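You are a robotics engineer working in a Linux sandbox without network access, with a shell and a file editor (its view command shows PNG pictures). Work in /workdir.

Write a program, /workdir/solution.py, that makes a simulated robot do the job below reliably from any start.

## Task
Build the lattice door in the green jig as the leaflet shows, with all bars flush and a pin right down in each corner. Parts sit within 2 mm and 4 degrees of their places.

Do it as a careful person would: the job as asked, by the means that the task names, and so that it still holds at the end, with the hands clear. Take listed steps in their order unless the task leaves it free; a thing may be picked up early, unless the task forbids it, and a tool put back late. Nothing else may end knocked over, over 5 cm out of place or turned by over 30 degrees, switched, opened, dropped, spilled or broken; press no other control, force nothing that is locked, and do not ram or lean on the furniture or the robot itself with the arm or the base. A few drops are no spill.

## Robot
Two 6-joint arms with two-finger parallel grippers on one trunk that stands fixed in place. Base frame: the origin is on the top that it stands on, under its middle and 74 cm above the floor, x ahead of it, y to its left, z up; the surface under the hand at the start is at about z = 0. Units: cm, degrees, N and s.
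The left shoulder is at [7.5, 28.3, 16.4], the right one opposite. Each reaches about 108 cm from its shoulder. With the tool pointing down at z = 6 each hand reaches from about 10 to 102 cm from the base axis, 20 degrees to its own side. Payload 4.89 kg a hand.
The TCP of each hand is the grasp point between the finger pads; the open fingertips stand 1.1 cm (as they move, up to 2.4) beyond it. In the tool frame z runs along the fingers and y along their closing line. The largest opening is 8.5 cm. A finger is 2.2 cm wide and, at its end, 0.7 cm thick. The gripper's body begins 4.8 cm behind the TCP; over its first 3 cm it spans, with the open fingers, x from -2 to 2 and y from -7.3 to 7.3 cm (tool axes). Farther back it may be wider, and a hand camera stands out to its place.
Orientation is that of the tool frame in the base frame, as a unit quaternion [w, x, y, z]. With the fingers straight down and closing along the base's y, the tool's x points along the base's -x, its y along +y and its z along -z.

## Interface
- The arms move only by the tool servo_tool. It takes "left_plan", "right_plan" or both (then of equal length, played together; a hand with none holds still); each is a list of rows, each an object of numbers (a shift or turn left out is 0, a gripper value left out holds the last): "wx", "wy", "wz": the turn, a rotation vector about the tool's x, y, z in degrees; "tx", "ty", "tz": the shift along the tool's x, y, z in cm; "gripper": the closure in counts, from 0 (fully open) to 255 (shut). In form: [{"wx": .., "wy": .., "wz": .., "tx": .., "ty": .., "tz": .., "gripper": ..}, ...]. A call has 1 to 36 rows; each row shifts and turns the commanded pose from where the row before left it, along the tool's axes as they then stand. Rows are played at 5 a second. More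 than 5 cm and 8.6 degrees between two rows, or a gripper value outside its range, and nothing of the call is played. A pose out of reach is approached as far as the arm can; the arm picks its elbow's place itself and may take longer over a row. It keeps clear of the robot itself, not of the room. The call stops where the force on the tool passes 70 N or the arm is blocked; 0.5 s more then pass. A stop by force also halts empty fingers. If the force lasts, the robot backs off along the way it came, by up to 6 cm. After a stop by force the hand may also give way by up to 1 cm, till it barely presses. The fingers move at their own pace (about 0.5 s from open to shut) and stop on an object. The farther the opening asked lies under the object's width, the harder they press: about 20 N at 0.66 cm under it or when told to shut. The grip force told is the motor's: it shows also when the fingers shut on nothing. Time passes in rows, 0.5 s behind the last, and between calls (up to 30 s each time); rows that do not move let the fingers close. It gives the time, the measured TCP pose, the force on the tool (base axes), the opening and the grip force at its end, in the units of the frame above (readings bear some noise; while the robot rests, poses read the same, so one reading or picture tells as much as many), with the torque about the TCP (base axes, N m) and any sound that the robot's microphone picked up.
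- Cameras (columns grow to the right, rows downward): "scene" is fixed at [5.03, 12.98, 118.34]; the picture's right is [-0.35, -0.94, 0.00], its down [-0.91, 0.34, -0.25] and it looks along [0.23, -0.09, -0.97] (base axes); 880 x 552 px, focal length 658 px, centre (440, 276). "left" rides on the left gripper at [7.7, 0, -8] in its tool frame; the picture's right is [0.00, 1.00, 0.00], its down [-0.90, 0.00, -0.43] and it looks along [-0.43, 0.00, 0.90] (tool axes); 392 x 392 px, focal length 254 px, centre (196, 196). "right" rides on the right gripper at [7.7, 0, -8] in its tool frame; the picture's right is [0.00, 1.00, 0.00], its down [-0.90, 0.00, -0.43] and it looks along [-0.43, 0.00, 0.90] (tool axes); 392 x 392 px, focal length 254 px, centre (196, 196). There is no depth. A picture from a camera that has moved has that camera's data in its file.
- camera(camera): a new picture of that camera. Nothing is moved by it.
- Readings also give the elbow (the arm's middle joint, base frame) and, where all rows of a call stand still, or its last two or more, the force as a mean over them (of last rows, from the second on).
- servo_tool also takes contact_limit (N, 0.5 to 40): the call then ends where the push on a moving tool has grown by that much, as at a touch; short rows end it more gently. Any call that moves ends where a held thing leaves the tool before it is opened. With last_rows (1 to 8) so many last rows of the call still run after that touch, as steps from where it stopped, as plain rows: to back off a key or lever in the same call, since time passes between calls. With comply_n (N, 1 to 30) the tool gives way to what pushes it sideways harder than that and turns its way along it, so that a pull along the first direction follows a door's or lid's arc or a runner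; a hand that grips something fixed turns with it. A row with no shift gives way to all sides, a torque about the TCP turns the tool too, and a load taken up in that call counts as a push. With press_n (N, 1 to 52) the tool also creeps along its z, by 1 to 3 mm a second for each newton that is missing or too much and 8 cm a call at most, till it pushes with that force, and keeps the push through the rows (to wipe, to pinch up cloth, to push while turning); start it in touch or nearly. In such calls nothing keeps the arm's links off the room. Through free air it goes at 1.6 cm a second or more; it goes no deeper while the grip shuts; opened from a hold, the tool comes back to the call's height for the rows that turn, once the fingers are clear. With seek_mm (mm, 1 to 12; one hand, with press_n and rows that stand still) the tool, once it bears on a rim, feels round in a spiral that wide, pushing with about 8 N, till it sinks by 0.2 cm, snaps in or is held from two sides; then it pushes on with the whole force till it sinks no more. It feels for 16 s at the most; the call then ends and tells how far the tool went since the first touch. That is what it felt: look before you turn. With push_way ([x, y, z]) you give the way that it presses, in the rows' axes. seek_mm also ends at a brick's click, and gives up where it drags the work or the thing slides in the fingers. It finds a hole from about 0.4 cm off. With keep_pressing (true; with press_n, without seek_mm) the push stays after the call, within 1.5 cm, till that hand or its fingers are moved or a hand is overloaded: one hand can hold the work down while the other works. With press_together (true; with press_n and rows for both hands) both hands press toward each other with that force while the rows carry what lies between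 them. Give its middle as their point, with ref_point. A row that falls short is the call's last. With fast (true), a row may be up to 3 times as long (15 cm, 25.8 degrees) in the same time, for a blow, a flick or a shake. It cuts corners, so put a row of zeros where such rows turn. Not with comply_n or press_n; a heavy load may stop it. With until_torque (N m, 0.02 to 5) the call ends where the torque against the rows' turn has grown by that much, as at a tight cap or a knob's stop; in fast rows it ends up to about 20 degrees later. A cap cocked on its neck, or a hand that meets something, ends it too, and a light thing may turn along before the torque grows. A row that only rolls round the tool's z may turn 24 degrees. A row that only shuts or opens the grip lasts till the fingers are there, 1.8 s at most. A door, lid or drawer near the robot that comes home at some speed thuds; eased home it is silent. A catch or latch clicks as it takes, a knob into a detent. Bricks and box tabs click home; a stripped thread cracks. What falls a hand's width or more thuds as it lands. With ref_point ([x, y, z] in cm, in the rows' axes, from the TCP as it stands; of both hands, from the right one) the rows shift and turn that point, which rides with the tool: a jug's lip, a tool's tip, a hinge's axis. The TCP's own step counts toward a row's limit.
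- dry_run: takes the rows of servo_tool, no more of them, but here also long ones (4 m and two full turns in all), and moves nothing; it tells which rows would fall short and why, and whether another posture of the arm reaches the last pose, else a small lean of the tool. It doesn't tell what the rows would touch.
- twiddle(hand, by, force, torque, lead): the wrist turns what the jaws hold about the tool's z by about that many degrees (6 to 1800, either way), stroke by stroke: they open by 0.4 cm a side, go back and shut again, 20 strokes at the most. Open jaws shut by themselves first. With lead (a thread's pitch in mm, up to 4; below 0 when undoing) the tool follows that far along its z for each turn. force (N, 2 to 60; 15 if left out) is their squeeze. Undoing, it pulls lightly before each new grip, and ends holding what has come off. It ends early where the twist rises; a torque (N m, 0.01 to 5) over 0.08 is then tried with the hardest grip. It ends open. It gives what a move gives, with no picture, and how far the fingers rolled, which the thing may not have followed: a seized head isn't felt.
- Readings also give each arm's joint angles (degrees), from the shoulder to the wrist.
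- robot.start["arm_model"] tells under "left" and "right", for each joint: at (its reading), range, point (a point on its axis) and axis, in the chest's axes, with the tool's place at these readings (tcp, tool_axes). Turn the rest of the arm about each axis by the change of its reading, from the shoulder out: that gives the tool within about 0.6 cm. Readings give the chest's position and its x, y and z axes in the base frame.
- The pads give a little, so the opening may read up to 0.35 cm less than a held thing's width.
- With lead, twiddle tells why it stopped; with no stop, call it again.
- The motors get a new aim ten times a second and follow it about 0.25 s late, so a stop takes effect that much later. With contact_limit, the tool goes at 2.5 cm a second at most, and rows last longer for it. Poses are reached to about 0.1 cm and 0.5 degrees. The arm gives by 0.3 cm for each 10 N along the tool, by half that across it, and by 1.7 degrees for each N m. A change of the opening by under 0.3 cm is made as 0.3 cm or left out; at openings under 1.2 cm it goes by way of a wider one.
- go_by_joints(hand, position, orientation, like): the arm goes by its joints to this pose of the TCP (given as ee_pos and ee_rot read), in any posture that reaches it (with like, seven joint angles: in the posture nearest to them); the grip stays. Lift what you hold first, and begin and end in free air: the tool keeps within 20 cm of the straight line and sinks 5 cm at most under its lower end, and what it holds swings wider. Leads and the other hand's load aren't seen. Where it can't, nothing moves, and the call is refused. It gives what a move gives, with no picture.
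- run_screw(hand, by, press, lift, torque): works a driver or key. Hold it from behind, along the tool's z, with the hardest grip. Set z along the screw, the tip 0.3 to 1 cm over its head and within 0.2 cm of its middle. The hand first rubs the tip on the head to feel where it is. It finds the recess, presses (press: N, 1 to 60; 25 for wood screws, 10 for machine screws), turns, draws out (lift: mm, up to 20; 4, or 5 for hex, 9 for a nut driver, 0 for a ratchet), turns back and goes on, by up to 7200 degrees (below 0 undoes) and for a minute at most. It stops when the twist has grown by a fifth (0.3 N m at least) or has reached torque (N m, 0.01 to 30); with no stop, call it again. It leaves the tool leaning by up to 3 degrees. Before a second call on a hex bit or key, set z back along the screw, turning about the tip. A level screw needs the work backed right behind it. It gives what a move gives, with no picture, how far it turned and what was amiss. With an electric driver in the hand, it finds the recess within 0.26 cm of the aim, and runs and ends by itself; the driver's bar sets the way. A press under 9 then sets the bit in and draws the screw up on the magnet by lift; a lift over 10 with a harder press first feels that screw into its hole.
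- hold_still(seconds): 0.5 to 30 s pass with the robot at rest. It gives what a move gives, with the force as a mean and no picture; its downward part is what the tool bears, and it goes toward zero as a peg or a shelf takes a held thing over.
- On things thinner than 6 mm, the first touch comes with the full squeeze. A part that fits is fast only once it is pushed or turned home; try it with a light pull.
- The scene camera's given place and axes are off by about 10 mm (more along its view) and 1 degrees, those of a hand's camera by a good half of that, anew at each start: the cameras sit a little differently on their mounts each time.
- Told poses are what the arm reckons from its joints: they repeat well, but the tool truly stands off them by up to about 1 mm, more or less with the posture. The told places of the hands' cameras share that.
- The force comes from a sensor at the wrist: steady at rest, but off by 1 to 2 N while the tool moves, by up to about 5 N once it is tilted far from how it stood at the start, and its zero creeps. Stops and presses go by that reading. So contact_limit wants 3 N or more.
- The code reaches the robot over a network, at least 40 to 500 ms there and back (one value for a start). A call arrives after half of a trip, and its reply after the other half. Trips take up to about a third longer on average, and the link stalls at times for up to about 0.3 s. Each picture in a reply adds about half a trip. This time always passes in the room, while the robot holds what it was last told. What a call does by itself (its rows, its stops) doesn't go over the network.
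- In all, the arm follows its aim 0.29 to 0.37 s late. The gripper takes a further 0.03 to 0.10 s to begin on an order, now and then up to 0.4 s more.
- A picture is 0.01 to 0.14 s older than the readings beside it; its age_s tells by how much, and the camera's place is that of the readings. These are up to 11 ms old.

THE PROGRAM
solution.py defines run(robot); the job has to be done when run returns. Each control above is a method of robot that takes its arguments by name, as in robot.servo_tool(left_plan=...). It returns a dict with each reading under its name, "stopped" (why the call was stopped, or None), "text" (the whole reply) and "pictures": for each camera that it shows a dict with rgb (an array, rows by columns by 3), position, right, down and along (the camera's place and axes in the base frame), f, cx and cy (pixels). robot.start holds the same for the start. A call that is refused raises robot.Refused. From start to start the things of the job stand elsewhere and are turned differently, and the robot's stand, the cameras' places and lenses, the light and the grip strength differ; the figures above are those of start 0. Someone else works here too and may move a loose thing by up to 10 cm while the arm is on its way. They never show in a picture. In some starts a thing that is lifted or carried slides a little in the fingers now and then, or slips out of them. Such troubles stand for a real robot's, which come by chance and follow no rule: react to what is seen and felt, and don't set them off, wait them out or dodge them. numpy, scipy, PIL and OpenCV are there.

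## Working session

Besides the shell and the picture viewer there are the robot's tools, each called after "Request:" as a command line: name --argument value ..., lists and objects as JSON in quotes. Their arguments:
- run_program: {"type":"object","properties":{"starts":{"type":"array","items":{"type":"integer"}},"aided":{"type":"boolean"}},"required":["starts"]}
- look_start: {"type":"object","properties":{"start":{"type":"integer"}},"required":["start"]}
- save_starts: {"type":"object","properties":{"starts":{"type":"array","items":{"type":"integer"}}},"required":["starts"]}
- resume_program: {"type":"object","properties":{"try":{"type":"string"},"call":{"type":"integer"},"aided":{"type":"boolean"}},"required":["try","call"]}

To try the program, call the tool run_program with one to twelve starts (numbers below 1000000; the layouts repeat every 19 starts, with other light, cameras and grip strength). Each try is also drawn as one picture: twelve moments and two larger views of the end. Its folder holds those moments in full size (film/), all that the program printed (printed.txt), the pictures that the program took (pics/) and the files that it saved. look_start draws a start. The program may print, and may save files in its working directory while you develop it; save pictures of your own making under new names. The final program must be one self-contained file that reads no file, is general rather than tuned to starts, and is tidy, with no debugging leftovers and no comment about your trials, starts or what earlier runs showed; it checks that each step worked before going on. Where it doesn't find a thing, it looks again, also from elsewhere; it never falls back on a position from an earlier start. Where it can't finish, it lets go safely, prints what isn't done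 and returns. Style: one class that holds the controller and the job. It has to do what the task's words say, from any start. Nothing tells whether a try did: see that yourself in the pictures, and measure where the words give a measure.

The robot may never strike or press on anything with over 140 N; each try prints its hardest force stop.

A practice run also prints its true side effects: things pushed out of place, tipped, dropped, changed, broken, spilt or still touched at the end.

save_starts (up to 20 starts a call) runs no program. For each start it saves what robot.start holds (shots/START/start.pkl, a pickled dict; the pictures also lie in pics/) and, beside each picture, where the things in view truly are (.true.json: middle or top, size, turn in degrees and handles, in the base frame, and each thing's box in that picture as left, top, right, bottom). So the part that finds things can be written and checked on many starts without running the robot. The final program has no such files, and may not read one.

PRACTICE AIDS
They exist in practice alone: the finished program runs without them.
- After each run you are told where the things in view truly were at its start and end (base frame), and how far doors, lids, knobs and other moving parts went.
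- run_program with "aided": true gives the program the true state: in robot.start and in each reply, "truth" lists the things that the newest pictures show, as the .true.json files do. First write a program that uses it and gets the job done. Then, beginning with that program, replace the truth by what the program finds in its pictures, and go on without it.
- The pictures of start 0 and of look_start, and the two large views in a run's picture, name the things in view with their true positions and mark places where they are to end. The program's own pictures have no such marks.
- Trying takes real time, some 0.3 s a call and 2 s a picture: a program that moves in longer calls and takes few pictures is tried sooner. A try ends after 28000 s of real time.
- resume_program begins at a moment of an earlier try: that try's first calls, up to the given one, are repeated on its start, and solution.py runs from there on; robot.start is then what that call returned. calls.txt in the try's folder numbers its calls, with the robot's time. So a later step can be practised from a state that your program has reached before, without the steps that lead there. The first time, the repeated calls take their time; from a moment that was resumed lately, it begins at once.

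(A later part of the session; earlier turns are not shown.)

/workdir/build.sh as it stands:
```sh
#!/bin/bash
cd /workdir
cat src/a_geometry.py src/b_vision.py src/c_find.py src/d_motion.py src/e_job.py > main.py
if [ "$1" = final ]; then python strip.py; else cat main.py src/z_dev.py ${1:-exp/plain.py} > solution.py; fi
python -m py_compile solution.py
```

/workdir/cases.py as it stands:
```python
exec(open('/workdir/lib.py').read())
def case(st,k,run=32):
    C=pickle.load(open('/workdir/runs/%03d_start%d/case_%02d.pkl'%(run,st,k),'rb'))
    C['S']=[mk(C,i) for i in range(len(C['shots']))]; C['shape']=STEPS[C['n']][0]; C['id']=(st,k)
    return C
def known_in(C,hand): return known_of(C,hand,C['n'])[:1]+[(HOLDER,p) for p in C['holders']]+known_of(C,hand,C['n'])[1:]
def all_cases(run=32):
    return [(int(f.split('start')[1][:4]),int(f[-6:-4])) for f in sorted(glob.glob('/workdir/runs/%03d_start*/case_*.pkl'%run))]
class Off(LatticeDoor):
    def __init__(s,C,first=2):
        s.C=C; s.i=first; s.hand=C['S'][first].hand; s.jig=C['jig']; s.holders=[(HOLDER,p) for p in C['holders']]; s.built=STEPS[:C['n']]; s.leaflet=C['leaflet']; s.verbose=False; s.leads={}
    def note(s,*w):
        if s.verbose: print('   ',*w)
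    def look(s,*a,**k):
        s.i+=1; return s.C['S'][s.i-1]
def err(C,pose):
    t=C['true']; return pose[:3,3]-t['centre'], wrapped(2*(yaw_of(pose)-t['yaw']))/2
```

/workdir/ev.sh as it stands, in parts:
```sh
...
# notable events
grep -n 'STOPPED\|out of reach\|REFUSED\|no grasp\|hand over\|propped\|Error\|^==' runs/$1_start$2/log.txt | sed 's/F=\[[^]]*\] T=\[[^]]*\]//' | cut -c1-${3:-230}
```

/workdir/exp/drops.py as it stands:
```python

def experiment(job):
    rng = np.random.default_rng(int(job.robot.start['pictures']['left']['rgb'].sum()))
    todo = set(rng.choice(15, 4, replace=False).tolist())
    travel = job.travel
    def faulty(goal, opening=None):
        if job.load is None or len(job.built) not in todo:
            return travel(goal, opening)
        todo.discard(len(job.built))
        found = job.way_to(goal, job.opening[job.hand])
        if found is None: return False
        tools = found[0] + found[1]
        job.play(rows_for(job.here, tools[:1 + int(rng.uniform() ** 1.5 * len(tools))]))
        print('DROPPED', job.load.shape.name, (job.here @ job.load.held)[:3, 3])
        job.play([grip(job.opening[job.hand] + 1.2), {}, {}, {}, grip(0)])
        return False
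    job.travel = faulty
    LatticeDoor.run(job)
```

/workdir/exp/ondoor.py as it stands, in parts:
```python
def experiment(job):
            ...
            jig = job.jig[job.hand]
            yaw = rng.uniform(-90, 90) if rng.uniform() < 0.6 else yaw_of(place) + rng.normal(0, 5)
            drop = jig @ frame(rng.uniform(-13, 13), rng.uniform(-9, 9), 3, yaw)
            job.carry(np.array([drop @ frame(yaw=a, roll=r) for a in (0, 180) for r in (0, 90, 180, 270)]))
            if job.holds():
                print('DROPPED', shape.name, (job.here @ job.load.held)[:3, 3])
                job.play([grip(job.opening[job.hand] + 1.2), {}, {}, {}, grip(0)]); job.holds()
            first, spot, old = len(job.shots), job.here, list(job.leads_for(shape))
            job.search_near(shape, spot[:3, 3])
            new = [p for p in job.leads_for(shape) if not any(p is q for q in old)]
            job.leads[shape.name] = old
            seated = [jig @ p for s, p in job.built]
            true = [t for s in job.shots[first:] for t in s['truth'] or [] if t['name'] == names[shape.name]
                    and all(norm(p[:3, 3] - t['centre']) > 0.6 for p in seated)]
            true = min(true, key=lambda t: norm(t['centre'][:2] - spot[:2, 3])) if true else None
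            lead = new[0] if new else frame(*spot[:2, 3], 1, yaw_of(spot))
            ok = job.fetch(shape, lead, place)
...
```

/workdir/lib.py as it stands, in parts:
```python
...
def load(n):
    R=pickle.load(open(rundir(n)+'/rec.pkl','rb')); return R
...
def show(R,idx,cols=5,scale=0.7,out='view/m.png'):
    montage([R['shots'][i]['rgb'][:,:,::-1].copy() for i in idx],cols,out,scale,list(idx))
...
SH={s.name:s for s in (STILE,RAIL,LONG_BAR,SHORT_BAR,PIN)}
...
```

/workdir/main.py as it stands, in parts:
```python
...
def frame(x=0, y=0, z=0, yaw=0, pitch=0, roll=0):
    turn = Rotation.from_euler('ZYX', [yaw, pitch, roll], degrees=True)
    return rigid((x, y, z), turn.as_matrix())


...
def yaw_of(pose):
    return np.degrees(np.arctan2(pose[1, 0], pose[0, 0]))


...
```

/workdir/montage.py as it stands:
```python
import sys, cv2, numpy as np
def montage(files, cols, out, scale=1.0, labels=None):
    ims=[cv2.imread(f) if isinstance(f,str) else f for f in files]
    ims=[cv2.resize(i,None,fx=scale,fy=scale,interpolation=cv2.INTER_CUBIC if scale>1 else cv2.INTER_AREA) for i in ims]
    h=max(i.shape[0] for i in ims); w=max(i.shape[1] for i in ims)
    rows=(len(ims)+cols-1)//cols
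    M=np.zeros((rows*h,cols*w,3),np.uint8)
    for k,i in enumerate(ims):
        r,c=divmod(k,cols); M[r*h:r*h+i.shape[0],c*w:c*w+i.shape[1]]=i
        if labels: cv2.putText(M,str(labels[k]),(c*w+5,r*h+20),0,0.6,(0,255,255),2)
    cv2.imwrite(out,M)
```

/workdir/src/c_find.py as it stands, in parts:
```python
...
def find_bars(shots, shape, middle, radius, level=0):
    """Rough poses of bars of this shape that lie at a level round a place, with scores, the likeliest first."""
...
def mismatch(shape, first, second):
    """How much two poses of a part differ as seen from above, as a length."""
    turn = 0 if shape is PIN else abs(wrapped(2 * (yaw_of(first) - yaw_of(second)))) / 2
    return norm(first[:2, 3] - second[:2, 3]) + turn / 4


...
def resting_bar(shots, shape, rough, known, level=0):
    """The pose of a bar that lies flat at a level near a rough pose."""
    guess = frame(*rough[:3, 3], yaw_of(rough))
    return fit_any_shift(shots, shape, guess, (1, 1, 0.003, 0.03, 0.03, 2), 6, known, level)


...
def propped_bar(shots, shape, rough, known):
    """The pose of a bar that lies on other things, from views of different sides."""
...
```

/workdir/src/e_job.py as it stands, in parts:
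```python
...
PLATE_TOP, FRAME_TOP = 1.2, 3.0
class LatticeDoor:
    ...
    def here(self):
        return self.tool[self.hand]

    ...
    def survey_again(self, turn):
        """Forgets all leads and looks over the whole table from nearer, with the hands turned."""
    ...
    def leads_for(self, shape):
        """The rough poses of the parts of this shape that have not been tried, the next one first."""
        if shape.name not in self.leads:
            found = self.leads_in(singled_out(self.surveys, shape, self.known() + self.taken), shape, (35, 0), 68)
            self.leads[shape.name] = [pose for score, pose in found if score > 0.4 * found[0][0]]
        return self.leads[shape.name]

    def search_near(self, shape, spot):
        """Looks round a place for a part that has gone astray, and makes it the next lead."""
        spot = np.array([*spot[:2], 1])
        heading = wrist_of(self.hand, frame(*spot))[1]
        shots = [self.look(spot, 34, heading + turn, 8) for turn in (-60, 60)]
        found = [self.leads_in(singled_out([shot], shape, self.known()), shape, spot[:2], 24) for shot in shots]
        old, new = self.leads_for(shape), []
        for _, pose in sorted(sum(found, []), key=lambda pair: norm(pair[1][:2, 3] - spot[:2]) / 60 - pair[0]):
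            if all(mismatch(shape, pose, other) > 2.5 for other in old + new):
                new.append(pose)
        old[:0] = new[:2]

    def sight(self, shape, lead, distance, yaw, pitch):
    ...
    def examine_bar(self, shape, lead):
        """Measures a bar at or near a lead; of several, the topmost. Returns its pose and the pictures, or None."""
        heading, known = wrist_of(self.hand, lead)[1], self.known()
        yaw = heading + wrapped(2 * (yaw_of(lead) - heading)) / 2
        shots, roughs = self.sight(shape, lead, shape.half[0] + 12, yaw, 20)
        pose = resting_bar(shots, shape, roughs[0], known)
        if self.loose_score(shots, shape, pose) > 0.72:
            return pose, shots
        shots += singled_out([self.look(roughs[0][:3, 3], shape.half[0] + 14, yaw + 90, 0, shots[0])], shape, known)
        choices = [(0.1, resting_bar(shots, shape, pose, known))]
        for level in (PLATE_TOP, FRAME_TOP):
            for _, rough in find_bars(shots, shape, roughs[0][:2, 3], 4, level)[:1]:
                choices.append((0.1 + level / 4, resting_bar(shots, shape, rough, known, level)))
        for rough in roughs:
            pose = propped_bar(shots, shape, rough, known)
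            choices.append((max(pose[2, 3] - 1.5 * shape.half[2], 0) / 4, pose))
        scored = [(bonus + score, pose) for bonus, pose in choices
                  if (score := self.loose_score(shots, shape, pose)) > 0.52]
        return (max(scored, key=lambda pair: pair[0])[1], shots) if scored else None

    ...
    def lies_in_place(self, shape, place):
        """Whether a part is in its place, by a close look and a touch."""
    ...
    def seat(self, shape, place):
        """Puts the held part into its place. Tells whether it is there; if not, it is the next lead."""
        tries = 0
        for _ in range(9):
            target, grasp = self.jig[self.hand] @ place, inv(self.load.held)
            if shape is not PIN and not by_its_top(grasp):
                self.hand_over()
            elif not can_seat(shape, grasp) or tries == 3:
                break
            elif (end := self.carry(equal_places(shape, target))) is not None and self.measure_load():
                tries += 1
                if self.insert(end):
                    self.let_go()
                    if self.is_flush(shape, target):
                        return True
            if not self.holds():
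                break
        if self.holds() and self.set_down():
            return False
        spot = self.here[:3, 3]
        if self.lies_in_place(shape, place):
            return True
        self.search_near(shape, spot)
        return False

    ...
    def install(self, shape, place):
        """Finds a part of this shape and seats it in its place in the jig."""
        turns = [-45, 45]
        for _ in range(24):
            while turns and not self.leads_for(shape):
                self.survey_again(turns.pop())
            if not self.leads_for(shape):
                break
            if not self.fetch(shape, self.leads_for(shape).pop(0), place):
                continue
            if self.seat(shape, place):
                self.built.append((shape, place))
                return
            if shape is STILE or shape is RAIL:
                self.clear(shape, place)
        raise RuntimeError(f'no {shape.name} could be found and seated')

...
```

```bash
cd /workdir && python - <<'E'
def edit(p,pairs):
    s=open(p).read()
    for a,b in pairs:
        assert s.count(a)==1,(s.count(a),a); s=s.replace(a,b)
    open(p,'w').write(s)
edit('src/e_job.py',[
('''        choices = [(0.1, resting_bar(shots, shape, pose, known))]
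        for level in (PLATE_TOP, FRAME_TOP):
            for _, rough in find_bars(shots, shape, roughs[0][:2, 3], 4, level)[:1]:
                choices.append((0.1 + level / 4, resting_bar(shots, shape, rough, known, level)))
        for rough in roughs:
            pose = propped_bar(shots, shape, rough, known)
            choices.append((max(pose[2, 3] - 1.5 * shape.half[2], 0) / 4, pose))
''','''        choices = [(0.1, resting_bar(shots, shape, pose, known))]
        on_things = [propped_bar(shots, shape, rough, known) for rough in roughs]
        on_things += [resting_bar(shots, shape, rough, known, FRAME_TOP)
                      for _, rough in find_bars(shots, shape, roughs[0][:2, 3], 4, FRAME_TOP)[:1]]
        choices += [(max(pose[2, 3] - 1.5 * shape.half[2], 0) / 4, pose) for pose in on_things]
'''),
('''    def search_near(self, shape, spot):
        """Looks round a place for a part that has gone astray, and makes it the next lead."""
        spot = np.array([*spot[:2], 1])
''','''    def search_near(self, shape, pose):
        """Looks round a pose for a part that has gone astray, and makes it the next lead.
        If nothing shows, the place right below that pose is given a closer look."""
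        spot = np.array([*pose[:2, 3], 1])
'''),
('''        for _, pose in sorted(sum(found, []), key=lambda pair: norm(pair[1][:2, 3] - spot[:2]) / 60 - pair[0]):
            if all(mismatch(shape, pose, other) > 2.5 for other in old + new):
                new.append(pose)
        old[:0] = new[:2]
''','''        for _, lead in sorted(sum(found, []), key=lambda pair: norm(pair[1][:2, 3] - spot[:2]) / 60 - pair[0]):
            if all(mismatch(shape, lead, other) > 2.5 for other in old + new):
                new.append(lead)
        old[:0] = new[:2] or [frame(*spot, yaw_of(pose))]
'''),
('''        spot = self.here[:3, 3]
        if self.lies_in_place(shape, place):
            return True
        self.search_near(shape, spot)
''','''        lost_at = self.here
        if self.lies_in_place(shape, place):
            return True
        self.search_near(shape, lost_at)
'''),
('''            while turns and not self.leads_for(shape):
                self.survey_again(turns.pop())
            if not self.leads_for(shape):
                break
''','''            if not self.leads_for(shape):
                if not turns:
                    break
                self.survey_again(turns.pop())
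                self.search_near(shape, self.jig[self.hand] @ place)
'''),
])
E
sed -i 's/job.search_near(shape, spot\[:3, 3\])/job.search_near(shape, spot)/' exp/ondoor.py; grep -n search_near exp/*.py | cut -c1-120
python - <<'E'
exec(open('cases.py').read())
res=pickle.load(open('j1.pkl','rb'))
for id,t,name,o in res:
    h=SH[name].half[2]
    c=[(v[1]+max(v[-1][2,3]-1.5*h,0)/4,v) for k,v in o.items() if k!=1.2 and v[1]>0.52]
    v=max(c,key=lambda p:p[0])[1] if c else None
    if v is None or norm(v[0][0])>0.2: print(id,v and v[:2])
E
```

```text
exp/mix.py:14:                job.search_near(shape, job.here[:3, 3])
exp/ondoor.py:20:            job.search_near(shape, spot)
exp/pins.py:16:    job.search_near(PIN, holder[:3, 3])
```

```bash
cd /workdir && cp -r src old/src_v7 && ./build.sh exp/drops.py
```

```text
(no output)
```

Request:
run_program --starts '[1012,1014,1023,1029,1030,1031,1032,1033]' --aided true

```text
start 1012: the program ran to its end; ended at 873 s after 430 calls; force stops 0; side effects: none; picture: runs/033_start1012/film.png
truly, at the start (base frame, cm): long frame stile middle [28.4, 9.1, 0.9], turned 6.0 degrees; short frame rail middle [45.2, -37.2, 0.9], turned 180.0 degrees; long frame stile middle [40.7, 35.1, 0.9], turned -178.0 degrees; short frame rail middle [41.5, -42.6, 0.9], turned -4.0 degrees; long lattice bar middle [38.6, 16.5, 0.6], turned -3.0 degrees; long lattice bar middle [37.0, 21.6, 0.6], turned -4.0 degrees; long lattice bar middle [28.7, 26.3, 0.6], turned 1.0 degrees; short lattice bar middle [36.5, -48.3, 0.6], turned 4.0 degrees; short lattice bar middle [39.0, -52.5, 0.6], turned 0.0 degrees; short lattice bar middle [36.5, -64.1, 0.6], turned -56.0 degrees; short lattice bar middle [50.5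, -14.3, 0.6], turned -94.0 degrees; corner pin middle [17.7, -31.5, 1.6], turned 176.0 degrees; corner pin middle [24.0, -44.2, 2.0], turned -90.0 degrees; corner pin middle [24.0, -47.8, 2.0], turned -90.0 degrees; leaflet middle [68.5, -10.8, 13.3], turned -83.0 degrees
truly, at the end (base frame, cm): long frame stile middle [43.7, -15.0, 2.1], turned -90.0 degrees; short frame rail middle [35.0, -28.7, 2.1], turned 180.0 degrees; long frame stile middle [26.3, -15.0, 2.1], turned 90.0 degrees; short frame rail middle [35.0, -1.3, 2.1], turned 0.0 degrees; long lattice bar middle [31.2, -15.0, 2.4], turned -90.0 degrees; long lattice bar middle [35.0, -15.0, 2.4], turned 90.0 degrees; long lattice bar middle [38.8, -15.0, 2.4], turned -90.0 degrees; short lattice bar middle [35.0, -19.4, 2.4], turned 0.0 degrees; short lattice bar middle [35.1, -23.4, 2.4], turned 0.0 degrees; short lattice bar middle [35.0, -10.6, 2.4], turned 0.0 degrees; short lattice bar middle [35.1, -6.6, 2.4], turned 180.0 degrees; corner pin middle [43.7, -28.7, 2.8], turned 165.0 degrees; corner pin middle [43.7, -1.3, 2.8], turned -11.0 degrees; corner pin middle [26.3, -1.3, 2.8], turned 4.0 degrees
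built 15 ['  #430 r[13]  t=873 p=[51.03, -33.21, 57.86] F=[0.4, 0.1, -0.9] T=[-0.01, 0.09, 0.0] w=8.51/0.0  ', 'The door is built.', 'real 1144.8998935222626 calls 430']

start 1014: the program ran to its end; ended at 903 s after 415 calls; force stops 0; side effects: none; picture: runs/033_start1014/film.png
truly, at the start (base frame, cm): long frame stile middle [39.6, 37.8, 0.9], turned 3.0 degrees; short frame rail middle [5.4, -24.2, 0.9], turned 103.0 degrees; long frame stile middle [35.5, 43.7, 0.9], turned 4.0 degrees; short frame rail middle [35.5, -10.5, 0.9], turned -16.0 degrees; long lattice bar middle [32.0, 48.2, 0.6], turned 0.0 degrees; long lattice bar middle [24.4, 52.7, 0.6], turned 179.0 degrees; long lattice bar middle [27.6, 66.2, 0.6], turned -5.0 degrees; short lattice bar middle [40.4, -17.1, 0.6], turned -2.0 degrees; short lattice bar middle [32.4, -21.8, 0.6], turned 3.0 degrees; short lattice bar middle [44.0, -31.0, 0.6], turned 45.0 degrees; short lattice bar middle [44.5, 22.0, 0.6], turned -83.0 degrees; corner pin middle [28.3, -25.5, 1.6], turned -78.0 degrees; leaflet middle [58.7, 8.3, 13.3], turned -89.0 degrees; setting block middle [64.0, 67.0, 1.5], turned -102.0 degrees
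truly, at the end (base frame, cm): long frame stile middle [38.7, 15.0, 2.1], turned -90.0 degrees; short frame rail middle [30.0, 1.3, 2.1], turned 180.0 degrees; long frame stile middle [21.3, 15.0, 2.1], turned 90.0 degrees; short frame rail middle [30.0, 28.7, 2.1], turned 0.0 degrees; long lattice bar middle [30.0, 15.0, 2.4], turned -90.0 degrees; long lattice bar middle [33.8, 15.0, 2.4], turned 90.0 degrees; long lattice bar middle [26.2, 15.0, 2.4], turned -90.0 degrees; short lattice bar middle [30.0, 10.6, 2.4], turned 0.0 degrees; short lattice bar middle [30.1, 23.4, 2.4], turned 0.0 degrees; short lattice bar middle [30.0, 6.6, 2.4], turned 0.0 degrees; short lattice bar middle [30.0, 19.4, 2.4], turned 0.0 degrees; corner pin middle [38.7, 28.7, 2.8], turned -75.0 degrees
built 15 ['  #415 r[19]  t=903 p=[51.25, -33.09, 57.9] F=[-0.3, -1.3, -0.4] T=[0.17, -0.03, -0.03] w=8.49/0.1  ', 'The door is built.', 'real 1128.6670899391174 calls 415']

start 1023: the program ran to its end; ended at 1037 s after 473 calls; force stops 0; side effects: none; picture: runs/033_start1023/film.png
truly, at the start (base frame, cm): long frame stile middle [30.2, 22.8, 0.9], turned -3.0 degrees; short frame rail middle [55.1, -31.2, 0.9], turned -75.0 degrees; long frame stile middle [37.0, 28.0, 0.9], turned 0.0 degrees; short frame rail middle [36.5, -22.3, 0.9], turned -2.0 degrees; long lattice bar middle [42.1, 34.1, 0.6], turned 180.0 degrees; long lattice bar middle [37.0, 37.5, 0.6], turned 0.0 degrees; long lattice bar middle [33.5, 50.2, 0.6], turned -51.0 degrees; short lattice bar middle [36.8, -30.7, 0.6], turned 2.0 degrees; short lattice bar middle [41.4, -36.0, 0.6], turned -3.0 degrees; short lattice bar middle [45.1, -51.7, 0.6], turned -91.0 degrees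; short lattice bar middle [53.0, 0.3, 0.6], turned 80.0 degrees; corner pin middle [21.3, -24.0, 1.3], turned 100.0 degrees; corner pin middle [24.0, -29.2, 2.0], turned -90.0 degrees; corner pin middle [24.0, -32.8, 2.0], turned -90.0 degrees; corner pin middle [16.2, -39.9, 1.6], turned 24.0 degrees; leaflet middle [70.6, 5.5, 13.3], turned -92.0 degrees
truly, at the end (base frame, cm): long frame stile middle [43.7, 0.0, 2.1], turned -90.0 degrees; short frame rail middle [35.0, -13.7, 2.1], turned 180.0 degrees; long frame stile middle [26.3, 0.0, 2.1], turned 90.0 degrees; short frame rail middle [35.0, 13.7, 2.1], turned 0.0 degrees; long lattice bar middle [38.8, 0.0, 2.4], turned 90.0 degrees; long lattice bar middle [35.0, 0.0, 2.4], turned -90.0 degrees; long lattice bar middle [31.2, 0.0, 2.4], turned -90.0 degrees; short lattice bar middle [35.0, 8.4, 2.4], turned 0.0 degrees; short lattice bar middle [35.0, 4.4, 2.4], turned 0.0 degrees; short lattice bar middle [35.0, -4.4, 2.4], turned 0.0 degrees; short lattice bar middle [35.0, -8.4, 2.4], turned 0.0 degrees; corner pin middle [43.7, -13.7, 2.8], turned 105.0 degrees; corner pin middle [43.7, 13.7, 2.8], turned -45.0 degrees; corner pin middle [26.3, 13.7, 2.8], turned 58.0 degrees; corner pin middle [26.3, -13.7, 2.8], turned 82.0 degrees
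built 15 ['  #473 r[15]  t=1037 p=[51.35, -33.11, 57.78] F=[0.3, -0.8, 0.9] T=[0.11, 0.06, -0.02] w=8.51/0.0  ', 'The door is built.', 'real 1310.4967863559723 calls 473']

start 1029: the program ran to its end; ended at 858 s after 398 calls; force stops 0; side effects: none; picture: runs/033_start1029/film.png
truly, at the start (base frame, cm): long frame stile middle [40.7, 21.3, 0.9], turned 4.0 degrees; short frame rail middle [42.5, -21.3, 0.9], turned 1.0 degrees; long frame stile middle [39.4, 27.4, 0.9], turned 0.0 degrees; short frame rail middle [50.9, -26.3, 0.9], turned 178.0 degrees; long lattice bar middle [33.3, 32.4, 0.6], turned 5.0 degrees; long lattice bar middle [28.1, 40.6, 0.6], turned 2.0 degrees; long lattice bar middle [40.7, 45.1, 0.6], turned 175.0 degrees; short lattice bar middle [48.1, -31.1, 0.6], turned 5.0 degrees; short lattice bar middle [47.2, -37.3, 0.6], turned -174.0 degrees; short lattice bar middle [33.7, -50.7, 0.6], turned 167.0 degrees; short lattice bar middle [51.7, -3.8, 0.6], turned -104.0 degrees; corner pin middle [24.0, -25.5, 2.0], turned -72.0 degrees; corner pin middle [15.9, -19.5, 1.6], turned -164.0 degrees; corner pin middle [24.3, -41.7, 1.6], turned 48.0 degrees; leaflet middle [69.6, 1.6, 13.3], turned -90.0 degrees
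truly, at the end (base frame, cm): long frame stile middle [43.7, 0.0, 2.1], turned -90.0 degrees; short frame rail middle [35.0, -13.7, 2.1], turned -180.0 degrees; long frame stile middle [26.3, 0.0, 2.1], turned 90.0 degrees; short frame rail middle [35.0, 13.7, 2.1], turned 0.0 degrees; long lattice bar middle [31.2, 0.0, 2.4], turned -90.0 degrees; long lattice bar middle [35.0, 0.0, 2.4], turned -90.0 degrees; long lattice bar middle [38.8, 0.0, 2.4], turned 90.0 degrees; short lattice bar middle [35.1, -8.5, 2.4], turned 0.0 degrees; short lattice bar middle [35.0, 4.3, 2.4], turned -180.0 degrees; short lattice bar middle [35.0, 8.4, 2.4], turned -180.0 degrees; short lattice bar middle [35.0, -4.4, 2.4], turned 0.0 degrees; corner pin middle [26.3, -13.7, 2.8], turned 172.0 degrees; corner pin middle [26.3, 13.7, 2.8], turned -12.0 degrees; corner pin middle [43.7, -13.7, 2.8], turned 105.0 degrees
built 15 ['  #398 r[15]  t=858 p=[51.15, -33.19, 57.94] F=[0.2, 0.3, -0.2] T=[-0.06, 0.03, 0.01] w=8.52/0.0  ', 'The door is built.', 'real 1123.5818979740143 calls 398']

start 1030: the program ran to its end; ended at 743 s after 434 calls; force stops 0; side effects: none; picture: runs/033_start1030/film.png
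truly, at the start (base frame, cm): long frame stile middle [34.1, 7.1, 0.9], turned 177.0 degrees; short frame rail middle [40.7, -36.0, 0.9], turned 8.0 degrees; long frame stile middle [36.6, 12.2, 0.9], turned -1.0 degrees; short frame rail middle [40.0, -43.4, 0.9], turned 2.0 degrees; long lattice bar middle [44.7, 18.1, 0.6], turned -173.0 degrees; long lattice bar middle [25.6, 27.9, 0.6], turned 178.0 degrees; short lattice bar middle [41.1, -48.7, 0.6], turned 0.0 degrees; short lattice bar middle [38.7, -54.9, 0.6], turned -10.0 degrees; short lattice bar middle [50.6, -63.4, 0.6], turned -6.0 degrees; short lattice bar middle [54.3, -10.7, 0.6], turned -113.0 degrees; leaflet middle [69.7, -3.0, 13.3], turned -91.0 degrees
truly, at the end (base frame, cm): long frame stile middle [43.7, -15.0, 2.1], turned -90.0 degrees; short frame rail middle [35.0, -28.7, 2.1], turned -180.0 degrees; long frame stile middle [26.3, -15.0, 2.1], turned 90.0 degrees; short frame rail middle [35.0, -1.3, 2.1], turned 0.0 degrees; long lattice bar middle [44.7, 18.1, 0.6], turned -173.0 degrees; long lattice bar middle [31.8, 22.9, 0.6], turned 1.0 degrees; long lattice bar middle [25.6, 27.9, 0.6], turned 178.0 degrees; short lattice bar middle [41.1, -48.7, 0.6], turned 0.0 degrees; short lattice bar middle [38.7, -54.9, 0.6], turned -10.0 degrees; short lattice bar middle [50.6, -63.4, 0.6], turned -6.0 degrees; short lattice bar middle [54.3, -10.7, 0.6], turned -113.0 degrees; corner pin middle [31.9, -30.6, 1.6], turned -92.0 degrees
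built 7 ['Stopped: no pin could be found and seated. Not in place: pin, long bar, long bar, long bar, short bar, short bar, short bar, short bar.', '  #434 r[16]  t=743 p=[50.73, -33.02, 58.08] F=[-0.3, 0.2, -0.7] T=[-0.05, -0.03, 0.01] w=8.53/0.1  ', 'real 847.8497083187103 calls 434']

start 1031: the program ran to its end; ended at 1217 s after 666 calls; force stops 0; side effects: none; picture: runs/033_start1031/film.png
truly, at the start (base frame, cm): long frame stile middle [28.4, 9.1, 0.9], turned 6.0 degrees; short frame rail middle [45.2, -37.1, 0.9], turned 180.0 degrees; long frame stile middle [40.7, 35.1, 0.9], turned -178.0 degrees; short frame rail middle [41.5, -42.6, 0.9], turned -4.0 degrees; long lattice bar middle [38.6, 16.5, 0.6], turned -3.0 degrees; long lattice bar middle [37.0, 21.6, 0.6], turned -4.0 degrees; long lattice bar middle [28.7, 26.3, 0.6], turned 1.0 degrees; short lattice bar middle [36.5, -48.3, 0.6], turned 4.0 degrees; short lattice bar middle [39.0, -52.5, 0.6], turned 0.0 degrees; short lattice bar middle [36.6, -64.1, 0.6], turned -56.0 degrees; short lattice bar middle [50.5, -14.3, 0.6], turned -94.0 degrees; leaflet middle [68.5, -10.8, 13.3], turned -83.0 degrees
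truly, at the end (base frame, cm): long frame stile middle [43.7, -15.0, 2.1], turned -90.0 degrees; short frame rail middle [35.0, -28.7, 2.1], turned 180.0 degrees; long frame stile middle [26.3, -15.0, 2.1], turned 90.0 degrees; short frame rail middle [35.0, -1.3, 2.1], turned 0.0 degrees; long lattice bar middle [31.2, -15.0, 2.4], turned -90.0 degrees; long lattice bar middle [38.8, -15.0, 2.4], turned -90.0 degrees; long lattice bar middle [35.0, -15.0, 2.4], turned -90.0 degrees; short lattice bar middle [35.1, -10.6, 2.4], turned 0.0 degrees; short lattice bar middle [35.0, -19.4, 2.4], turned 0.0 degrees; short lattice bar middle [35.0, -23.4, 2.4], turned 0.0 degrees; short lattice bar middle [35.0, -6.6, 2.4], turned 180.0 degrees
built 15 ['  #666 r[13]  t=1216 p=[51.0, -33.22, 57.91] F=[0.4, 0.8, -0.4] T=[-0.12, 0.08, 0.0] w=8.47/0.0  ', 'The door is built.', 'real 1542.2377939224243 calls 666']

start 1032: the program ran to its end; ended at 2083 s after 780 calls; force stops 0; side effects: none; picture: runs/033_start1032/film.png
truly, at the start (base frame, cm): long frame stile middle [32.4, 22.6, 0.9], turned -8.0 degrees; short frame rail middle [40.9, -25.1, 0.9], turned 21.0 degrees; long frame stile middle [28.5, 51.9, 0.9], turned -164.0 degrees; short frame rail middle [40.7, -50.1, 0.9], turned -151.0 degrees; long lattice bar middle [36.7, 33.5, 0.6], turned 5.0 degrees; long lattice bar middle [37.3, 38.5, 0.6], turned 1.0 degrees; long lattice bar middle [26.7, 42.4, 0.6], turned 176.0 degrees; short lattice bar middle [39.9, -33.9, 0.6], turned 3.0 degrees; short lattice bar middle [37.8, -37.9, 0.6], turned -5.0 degrees; short lattice bar middle [39.0, -41.8, 0.6], turned 0.0 degrees; short lattice bar middle [50.1, 4.0, 0.6], turned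 -93.0 degrees; corner pin middle [19.8, -5.8, 1.6], turned 103.0 degrees; corner pin middle [24.0, -29.2, 2.0], turned -90.0 degrees; corner pin middle [24.0, -32.8, 2.0], turned -90.0 degrees; corner pin middle [24.0, -36.4, 2.0], turned -90.0 degrees; leaflet middle [66.7, 8.8, 13.3], turned -81.0 degrees
truly, at the end (base frame, cm): long frame stile middle [26.3, 0.0, 2.1], turned 90.0 degrees; short frame rail middle [35.0, 13.7, 2.1], turned 0.0 degrees; long frame stile middle [43.7, 0.0, 2.1], turned -90.0 degrees; short frame rail middle [35.0, -13.7, 2.1], turned 180.0 degrees; long lattice bar middle [38.8, 0.0, 2.4], turned -90.0 degrees; long lattice bar middle [35.0, 0.0, 2.4], turned -90.0 degrees; long lattice bar middle [31.2, 0.0, 2.4], turned 90.0 degrees; short lattice bar middle [35.0, -8.4, 2.4], turned 0.0 degrees; short lattice bar middle [35.0, 8.4, 2.4], turned 0.0 degrees; short lattice bar middle [35.0, -4.4, 2.4], turned 0.0 degrees; short lattice bar middle [35.0, 4.4, 2.4], turned 180.0 degrees; corner pin middle [26.3, 13.7, 2.8], turned 12.0 degrees; corner pin middle [43.7, 13.7, 2.8], turned -43.0 degrees
built 15 ['  #780 r[15]  t=2083 p=[50.98, -33.26, 57.77] F=[-0.8, -0.8, -0.6] T=[0.09, -0.09, 0.02] w=8.52/0.0  ', 'The door is built.', 'real 2807.152393102646 calls 780']

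start 1033: the program ran to its end; ended at 1145 s after 484 calls; force stops 0; side effects: none; picture: runs/033_start1033/film.png
truly, at the start (base frame, cm): long frame stile middle [39.6, 37.8, 0.9], turned 3.0 degrees; short frame rail middle [5.4, -24.2, 0.9], turned 103.0 degrees; long frame stile middle [35.5, 43.7, 0.9], turned 4.0 degrees; short frame rail middle [35.5, -10.5, 0.9], turned -16.0 degrees; long lattice bar middle [32.0, 48.2, 0.6], turned 0.0 degrees; long lattice bar middle [24.4, 52.7, 0.6], turned 179.0 degrees; long lattice bar middle [27.6, 66.2, 0.6], turned -5.0 degrees; short lattice bar middle [40.4, -17.1, 0.6], turned -2.0 degrees; short lattice bar middle [32.4, -21.8, 0.6], turned 3.0 degrees; short lattice bar middle [44.0, -31.0, 0.6], turned 45.0 degrees; short lattice bar middle [44.5, 22.1, 0.6], turned -83.0 degrees; corner pin middle [10.4, 5.1, 1.6], turned -132.0 degrees; corner pin middle [19.0, -14.2, 2.0], turned -90.0 degrees; corner pin middle [19.0, -17.8, 2.0], turned -90.0 degrees; corner pin middle [28.3, -25.5, 1.6], turned -78.0 degrees; leaflet middle [58.7, 8.3, 13.3], turned -89.0 degrees
truly, at the end (base frame, cm): long frame stile middle [38.7, 15.0, 2.1], turned -90.0 degrees; short frame rail middle [30.0, 28.7, 2.1], turned 0.0 degrees; long frame stile middle [21.3, 15.0, 2.1], turned 90.0 degrees; short frame rail middle [30.0, 1.3, 2.1], turned 180.0 degrees; long lattice bar middle [30.0, 15.0, 2.4], turned -90.0 degrees; long lattice bar middle [26.2, 15.0, 2.4], turned 90.0 degrees; long lattice bar middle [33.8, 15.0, 2.4], turned -90.0 degrees; short lattice bar middle [30.1, 10.6, 2.4], turned 0.0 degrees; short lattice bar middle [30.1, 23.4, 2.4], turned 0.0 degrees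; short lattice bar middle [30.0, 6.6, 2.4], turned 0.0 degrees; short lattice bar middle [30.1, 19.4, 2.4], turned 0.0 degrees; corner pin middle [38.7, 28.7, 2.8], turned -52.0 degrees; corner pin middle [21.3, 28.7, 2.8], turned -103.0 degrees; corner pin middle [21.3, 1.3, 2.8], turned -37.0 degrees
built 15 ['  #484 r[18]  t=1145 p=[50.88, -33.05, 57.96] F=[-0.4, 0.1, 0.0] T=[-0.04, -0.05, 0.01] w=8.51/0.1  ', 'The door is built.', 'real 1485.2272124290466 calls 484']
```

```bash
cd /workdir; for s in 1030 1031 1032; do echo "--- $s"; grep 'DROPPED\|^==\|no grasp\|hand over\|REFUSED\|left the tool' runs/033_start$s/log.txt | sed 's/ (real.*//; s/== done //; s/at call //; s/.*left the tool.*/SLIP/; s/hand over.*/HO/; s/no grasp.*/NG/' | cut -c1-50 | tr '\n' ';'; echo; done; n=$(grep -n '^==' runs/033_start1030/log.txt | tail -1 | cut -d: -f1); tail -n +$n runs/033_start1030/log.txt | grep -v '^  #[0-9]* [rld]' | cut -c1-150 | tr '\n' '~' | sed 's/~  #[0-9]* shot/ |/g' | tr '~' '\n' | head -50
```

```text
--- 1030
== prepared 56;stile 70;DROPPED stile [43.056 -6.739  9.32 ];    HO;    HO;stile 121;rail 136;rail 149;pin 180;DROPPED pin [ 24.807 -37.966   6.981];pin 240;DROPPED pin [ 28.846 -30.795   7.038];pin 301;
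--- 1031
== prepared 57;stile 70;DROPPED stile [ 43.735 -14.975   9.404];    HO;    HO;stile 122;rail 140;rail 154;pin 180;pin 201;DROPPED pin [ 30.345 -30.218   7.053];pin 419;pin 510;DROPPED long bar [28.677 26.378  8.646];long bar 543;long bar 557;long bar 570;short bar 586;short bar 601;short bar 614;DROPPED short bar [ 43.146 -11.15    7.547];short bar 661;
--- 1032
== prepared 55;DROPPED stile [29.948 12.491  9.235];stile 419;stile 440;rail 454;rail 468;pin 487;DROPPED pin [ 23.965 -36.455   3.662];pin 567;pin 595;pin 616;SLIP;long bar 645;DROPPED long bar [36.697 33.437  8.675];long bar 676;long bar 699;short bar 720;short bar 734;DROPPED short bar [ 39.939 -33.906   5.836];short bar 761;short bar 775;
== done pin at call 301 (real 680 s, cpu 83 s) | 86 | 87 | 88 | 89 | 90 | 91 | 92 | 93 | 94 | 95 | 96 | 97 | 98 | 99 | 100 | 101 | 102 | 103 | 104 | 105
    leads [(1.0, 26.0, -2.2, 0)]
    leads [(0.91, 26.4, -1.2, 0)]
    leads [(1.0, 66.0, -10.2, 0), (0.93, 31.9, -30.7, 0), (0.8, 26.2, -1.1, 0), (0.65, 67.0, 3.7, 0), (0.65, 26.5, -29.4, 0), (0.55, 44.0, -1.6, 0), ( | 106
    leads [(0.65, 27.3, -2.7, 0), (0.62, 29.4, -3.1, 0)] | 107 | 108 | 109
    leads [(0.99, 32.9, -30.4, 0), (0.84, 26.8, -28.5, 0)] | 110 | 111
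    leads [(0.6, 26.5, -0.4, 0)] | 112 | 113 | 114 | 115 | 116 | 117 | 118 | 119 | 120 | 121 | 122 | 123 | 124 | 125 | 126 | 127 | 128 | 129 | 130 | 131 | 132
    leads [(0.97, 26.4, -1.2, 0)]
    leads [(0.67, 27.0, -1.0, 0)]
    leads [(1.0, 62.6, -21.3, 0), (1.0, 67.1, 11.8, 0), (0.86, 32.6, -30.7, 0), (0.85, 26.7, -0.5, 0), (0.8, 69.2, 7.0, 0), (0.77, 26.4, -29.4, 0), (0 | 133
    leads [(0.6, 25.9, -1.1, 0)] | 134 | 135
    leads [(0.99, 33.1, -30.4, 0), (0.87, 26.7, -28.5, 0)] | 136 | 137
    leads [(0.64, 26.3, -0.6, 0)] | 138 | 139
    leads [(0.79, 26.6, 1.0, 0)] | 140
Stopped: no pin could be found and seated. Not in place: pin, long bar, long bar, long bar, short bar, short bar, short bar, short bar.
real 847.8497083187103 calls 434
```

```bash
cd /workdir && n=$(grep -n 'DROPPED' runs/033_start1030/log.txt | tail -1 | cut -d: -f1); tail -n +$n runs/033_start1030/log.txt | grep -v '^  #[0-9]* [rld]' | cut -c1-130 | tr '\n' '~' | sed 's/~  #[0-9]* shot/ |/g' | tr '~' '\n' | head -24; python - <<'E'
exec(open('lib.py').read())
R=load((33,1030)); show(R,[110,111,136,137],4,1.0)
for i in (110,111): print([t for t in R['shots'][i]['truth'] if 'pin' in t['name']])
E
```

```text
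DROPPED pin [ 28.846 -30.795   7.038] | 75
    in place pin [-0.074  0.027 -0.035 -0.032 -0.139 -0.   ] 0.91
    top -1.3902022715254354 | 76 | 77
    leads [(0.72, 24.0, -49.8, 0), (0.65, 25.0, -29.3, 0)]
    leads [(0.94, 24.0, -48.3, 0), (0.77, 32.6, -30.7, 0), (0.64, 26.4, -29.5, 0), (0.63, 46.3, -28.6, 0)] | 78
    leads [(0.99, 33.0, -30.4, 0), (0.8, 26.5, -28.5, 0)] | 79 | 80
    leads [] | 81 | 82
    leads [(1.0, 24.2, -47.9, 0)] | 83
    seen [ 23.987 -47.79    1.996  -0.002   0.001 113.525] 1.0
    costs {'right': 2.0, 'left': 1.3}
    grasp 2.0250228182734773 [  0.247  -0.429  -2.778 -12.558   7.251 119.485] | 84
    late look 1.0
    at grasp [-0.     0.011  0.062 -0.03  -0.003  0.092] | 85
    down [ 0.027 -0.053  0.111 -0.183 -0.104  0.134] 0.15187717125704436
    top -0.056432427597481905
== done pin at call 301 (real 680 s, cpu 83 s) | 86 | 87 | 88 | 89 | 90 | 91 | 92 | 93 | 94 | 95 | 96 | 97 | 98 | 99 | 100 | 101 | 102 | 103 | 104 | 105
    leads [(1.0, 26.0, -2.2, 0)]
    leads [(0.91, 26.4, -1.2, 0)]
    leads [(1.0, 66.0, -10.2, 0), (0.93, 31.9, -30.7, 0), (0.8, 26.2, -1.1, 0), (0.65, 67.0, 3.7, 0), (0.65, 26.5, -29.4, 0), (0.5 | 106
    leads [(0.65, 27.3, -2.7, 0), (0.62, 29.4, -3.1, 0)] | 107 | 108 | 109
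    leads [(0.99, 32.9, -30.4, 0), (0.84, 26.8, -28.5, 0)] | 110 | 111
    leads [(0.6, 26.5, -0.4, 0)] | 112 | 113 | 114 | 115 | 116 | 117 | 118 | 119 | 120 | 121 | 122 | 123 | 124 | 125 | 126 | 127 | 128 | 129 | 130 | 131 | 132
    leads [(0.97, 26.4, -1.2, 0)]
    leads [(0.67, 27.0, -1.0, 0)]
[{'name': 'corner pin', 'centre': [31.9, -30.6, 1.6], 'size': [0.8, 0.8, 3.2], 'yaw': -92.0, 'tilt': 90, 'foot_top_z': [1.0, 2.2]}, {'name': 'corner pin', 'centre': [26.3, -28.7, 2.8], 'size': [0.8, 0.8, 3.2], 'yaw': -135.0, 'tilt': 0, 'foot_top_z': [1.2, 4.4]}, {'name': 'corner pin', 'centre': [43.7, -28.7, 2.8], 'size': [0.8, 0.8, 3.2], 'yaw': -118.0, 'tilt': 0, 'foot_top_z': [1.2, 4.4]}]
[]
```

View /workdir/view/m.png

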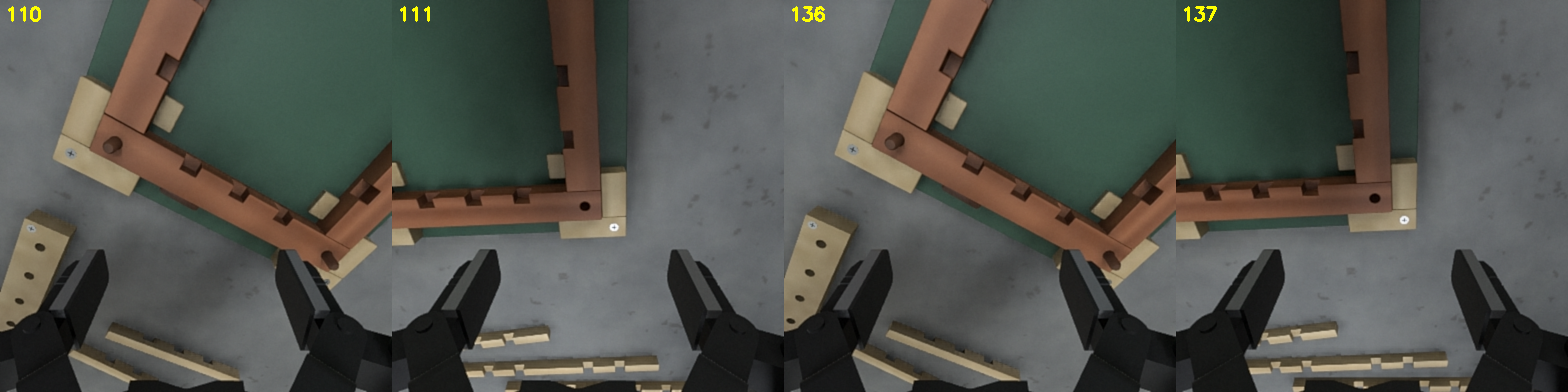

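```bash
cd /workdir && f(){ n=$(grep -n "$2" runs/033_start$1/log.txt | head -1 | cut -d: -f1); tail -n +$n runs/033_start$1/log.txt | grep -v '^  #[0-9]* [rld]' | cut -c1-${4:-120} | tr '\n' '~' | sed 's/~  #[0-9]* shot/ |/g' | tr '~' '\n' | head -$3; }; f 1031 'DROPPED pin' 48; echo; f 1032 'DROPPED stile' 44
```

```text
DROPPED pin [ 30.345 -30.218   7.053] | 71
    in place pin [-0.016  0.076 -0.025 -0.062 -0.054 -0.   ] 1.0
    top -1.3596165847855044 | 72 | 73
    leads [(1.0, 29.9, -32.1, 0), (0.79, 25.4, -30.5, 0)]
    leads [(1.0, 30.1, -33.7, 0), (0.91, 24.0, -48.1, 0), (0.73, 25.0, -29.7, 0)] | 74
    leads [(1.0, 29.3, -34.4, 0), (0.88, 27.2, -28.2, 0)] | 75
    seen [ 29.913 -32.806   2.371 -23.625   4.669 156.049] 0.73
    costs {'right': 2.8, 'left': 1.1}
    grasp 2.75911280020529 [   0.935    0.251   -2.624   34.361    4.524 -161.656] | 76
    late look 0.4352308665763704
    at grasp [-0.031 -0.058 -0.072  0.307  0.041  0.057] | 77
    leads [(1.0, 29.3, -34.1, 0), (0.87, 27.2, -28.1, 0)] | 78
    seen [ 30.031 -32.671   2.166 -24.584   1.936 169.3  ] 0.8
    costs {'right': 6.3, 'left': 3.0}
    grasp 6.273675811698798 [  1.212  -0.699  -2.375 -46.656  12.502 143.594] | 79
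    late look 0.20500520627854407 | 80
    leads [(1.0, 29.3, -34.4, 0), (0.86, 27.1, -28.1, 0)] | 81
    seen [ 29.96  -32.849   2.266 -23.312   6.214 148.573] 0.69
    costs {'right': 9.9, 'left': 5.6}
    grasp 9.911110769996997 [   1.532    0.884   -2.043   61.721   16.538 -138.629] | 82
    late look 0.3165700941313782 | 83
    leads [(1.0, 29.2, -34.1, 0), (0.87, 27.1, -28.6, 0)] | 84
    seen [ 30.513 -32.438   1.221 -32.137   5.536 157.511] 0.65
    costs {'right': 13.6, 'left': 11.5}
    grasp 13.569344483723082 [  0.935  -0.251  -2.624 -34.361   4.524 161.656] | 85
    late look 0.3061786946824707 | 86
    leads [(1.0, 29.3, -34.4, 0), (0.87, 27.1, -28.1, 0)] | 87
    seen [ 29.954 -32.787   2.26  -22.942   4.668 155.498] 0.75
    costs {'right': 11.2, 'left': 7.9}
    grasp 11.221174123732549 [  0.128  -0.478  -2.778 -10.99    8.433 104.567] | 88
    late look 0.31201569028359444 | 89
    leads [(1.0, 29.3, -34.4, 0), (0.92, 27.1, -28.4, 0)] | 90
    seen [ 29.991 -32.728   2.174 -23.973   3.483 161.843] 0.78
    costs {'right': 17.1, 'left': 12.5}
    grasp 17.05463575015567 [   2.269    0.      -1.893   73.213    0.    -164.438] | 91
    late look 0.2604501761922587 | 92
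    leads [(1.0, 29.2, -34.4, 0), (0.86, 27.1, -28.2, 0)] | 93
    seen [ 29.943 -32.861   2.261 -24.106   7.195 145.06 ] 0.71
    costs {'right': 18.7, 'left': 13.0}
    grasp 18.747963027355677 [ -0.     -0.968  -2.624 -18.825  18.825  88.563] | 94
    late look 0.39211734017608707
    at grasp [-0.007 -0.109 -0.081  0.283 -0.439 -0.011] | 95
    leads [(1.0, 29.1, -33.6, 0), (0.99, 27.7, -28.7, 0)] | 96
    seen [ 29.972 -33.087   2.458 -32.319  10.209 141.85 ] 0.71
    costs {'right': 23.1, 'left': 14.3}
    grasp 23.05050007247239 [   1.965    1.134   -1.893   61.721   16.538 -138.629] | 97
    late look 0.6249469373457797
    at grasp [-0.014 -0.115  0.008  0.14   0.4    0.001] | 98

DROPPED stile [29.948 12.491  9.235] | 27
    in place stile [ 0.001  0.069 -0.01  -0.036  0.032  0.043] 0.22 | 28 | 29
    leads [(0.92, 32.2, 11.1, 60)]
    leads [(0.9, 32.6, 11.7, 60)] | 30
    leads [(0.99, 19.7, -5.8, 0)] | 31
    leads [(0.92, 32.2, 11.5, 58)] | 32
    seen [32.225 11.513  2.132  0.095  0.254 58.981] 0.9
    seen [32.258 11.387  3.9    0.002 -0.001 58.936] 0.06
    costs {'left': 1.4, 'right': 0.4}
    grasp 1.4298090797251302 [  -0.     -0.     -1.68   -0.     -0.   -180.  ] | 33
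    late look 0.13322685277204455 | 34
    leads [(0.9, 32.2, 11.5, 60)] | 35
    seen [32.307 11.502  2.101 -0.173  0.044 59.017] 0.81
    seen [32.51  11.902  3.9    0.001 -0.003 58.804] 0.19
    costs {'left': 4.2, 'right': 3.1}
    grasp 4.217361534527313 [  -4.     -0.     -1.68   -0.     -0.   -180.  ] | 36
    late look 0.1336736746934461 | 37
    leads [(0.92, 32.3, 11.5, 60)] | 38
    seen [32.31  11.523  2.148 -0.452 -0.017 59.   ] 0.83
    seen [31.989 11.119  3.9   -0.002  0.002 58.874] 0.25
    costs {'left': 4.6, 'right': 3.8}
    grasp 4.555654194931996 [   5.9     0.     -1.68   -0.     -0.   -180.  ] | 39
    late look 0.05593916433977934 | 40
    leads [(0.91, 32.3, 11.5, 60)] | 41
    seen [32.323 11.502  2.192 -0.553 -0.044 59.021] 0.85
    seen [32.629 12.158  3.9   -0.002  0.003 58.96 ] 0.16
    costs {'left': 6.4, 'right': 5.3}
    grasp 6.356397265394988 [  -8.     -0.     -1.68   -0.     -0.   -180.  ] | 42
    late look 0.04524706888828121 | 43
    leads [(0.92, 32.3, 11.5, 60)] | 44
    seen [32.303 11.517  2.159 -0.364  0.021 58.998] 0.85
    seen [31.982 11.111  3.9   -0.002  0.001 58.892] 0.25
    costs {'left': 6.7, 'right': 5.8}
    grasp 6.683166900833221 [  -1.9    -0.     -1.68   -0.     -0.   -180.  ] | 45
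    late look 0.09567271153152593 | 46
    leads [(0.91, 32.3, 11.5, 58)] | 47
    seen [32.322 11.493  2.148 -0.344 -0.06  59.004] 0.82
    seen [32.006 11.092  3.9   -0.    -0.001 58.953] 0.16
    costs {'left': 7.6, 'right': 6.6}
    grasp 7.602025890682976 [   8.      0.     -1.68   -0.     -0.   -180.  ] | 48
    late look 0.04481270433530999 | 49
    leads [(0.92, 32.3, 11.5, 60)] | 50
    seen [32.307 11.487  2.184 -0.477 -0.06  59.006] 0.85
    seen [31.973 11.078  3.9   -0.     0.    58.921] 0.23
```

```bash
cd /workdir && python - <<'E'
exec(open('lib.py').read())
ims=[]
for st,idx,name in ((1031,(74,75,76,79),'pin'),(1032,(31,32,33,36),'stile')):
    R=load((33,st))
    for i in idx:
        ims.append(R['shots'][i]['rgb'][:,:,::-1].copy())
        print(st,i,[(t['centre'],t['yaw'],t['tilt']) for t in R['shots'][i]['truth'] if name in t['name']][:3])
montage(ims,4,'view/m.png',1.0,list(range(8)))
E
```

```text
1031 74 [([26.3, -28.7, 2.8], 175.0, 0), ([30.3, -32.9, 1.2], 33.0, 127), ([24.0, -47.8, 2.0], -90.0, 0)]
1031 75 [([26.3, -28.7, 2.8], 175.0, 0), ([30.3, -32.9, 1.2], 33.0, 127)]
1031 76 [([26.3, -28.7, 2.8], 175.0, 0), ([30.3, -32.9, 1.2], 33.0, 127), ([43.7, -28.7, 2.8], 44.0, 0)]
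1031 79 [([26.3, -28.7, 2.8], 175.0, 0), ([30.3, -32.9, 1.2], 33.0, 127), ([24.0, -47.8, 2.0], -90.0, 0)]
1032 31 [([32.3, 11.6, 2.1], 59.0, 0), ([28.5, 51.9, 0.9], -164.0, 0)]
1032 32 [([32.3, 11.6, 2.1], 59.0, 0), ([28.5, 51.9, 0.9], -164.0, 0)]
1032 33 [([32.3, 11.6, 2.1], 59.0, 0), ([28.5, 51.9, 0.9], -164.0, 0)]
1032 36 [([32.3, 11.6, 2.1], 59.0, 0), ([28.5, 51.9, 0.9], -164.0, 0)]
```

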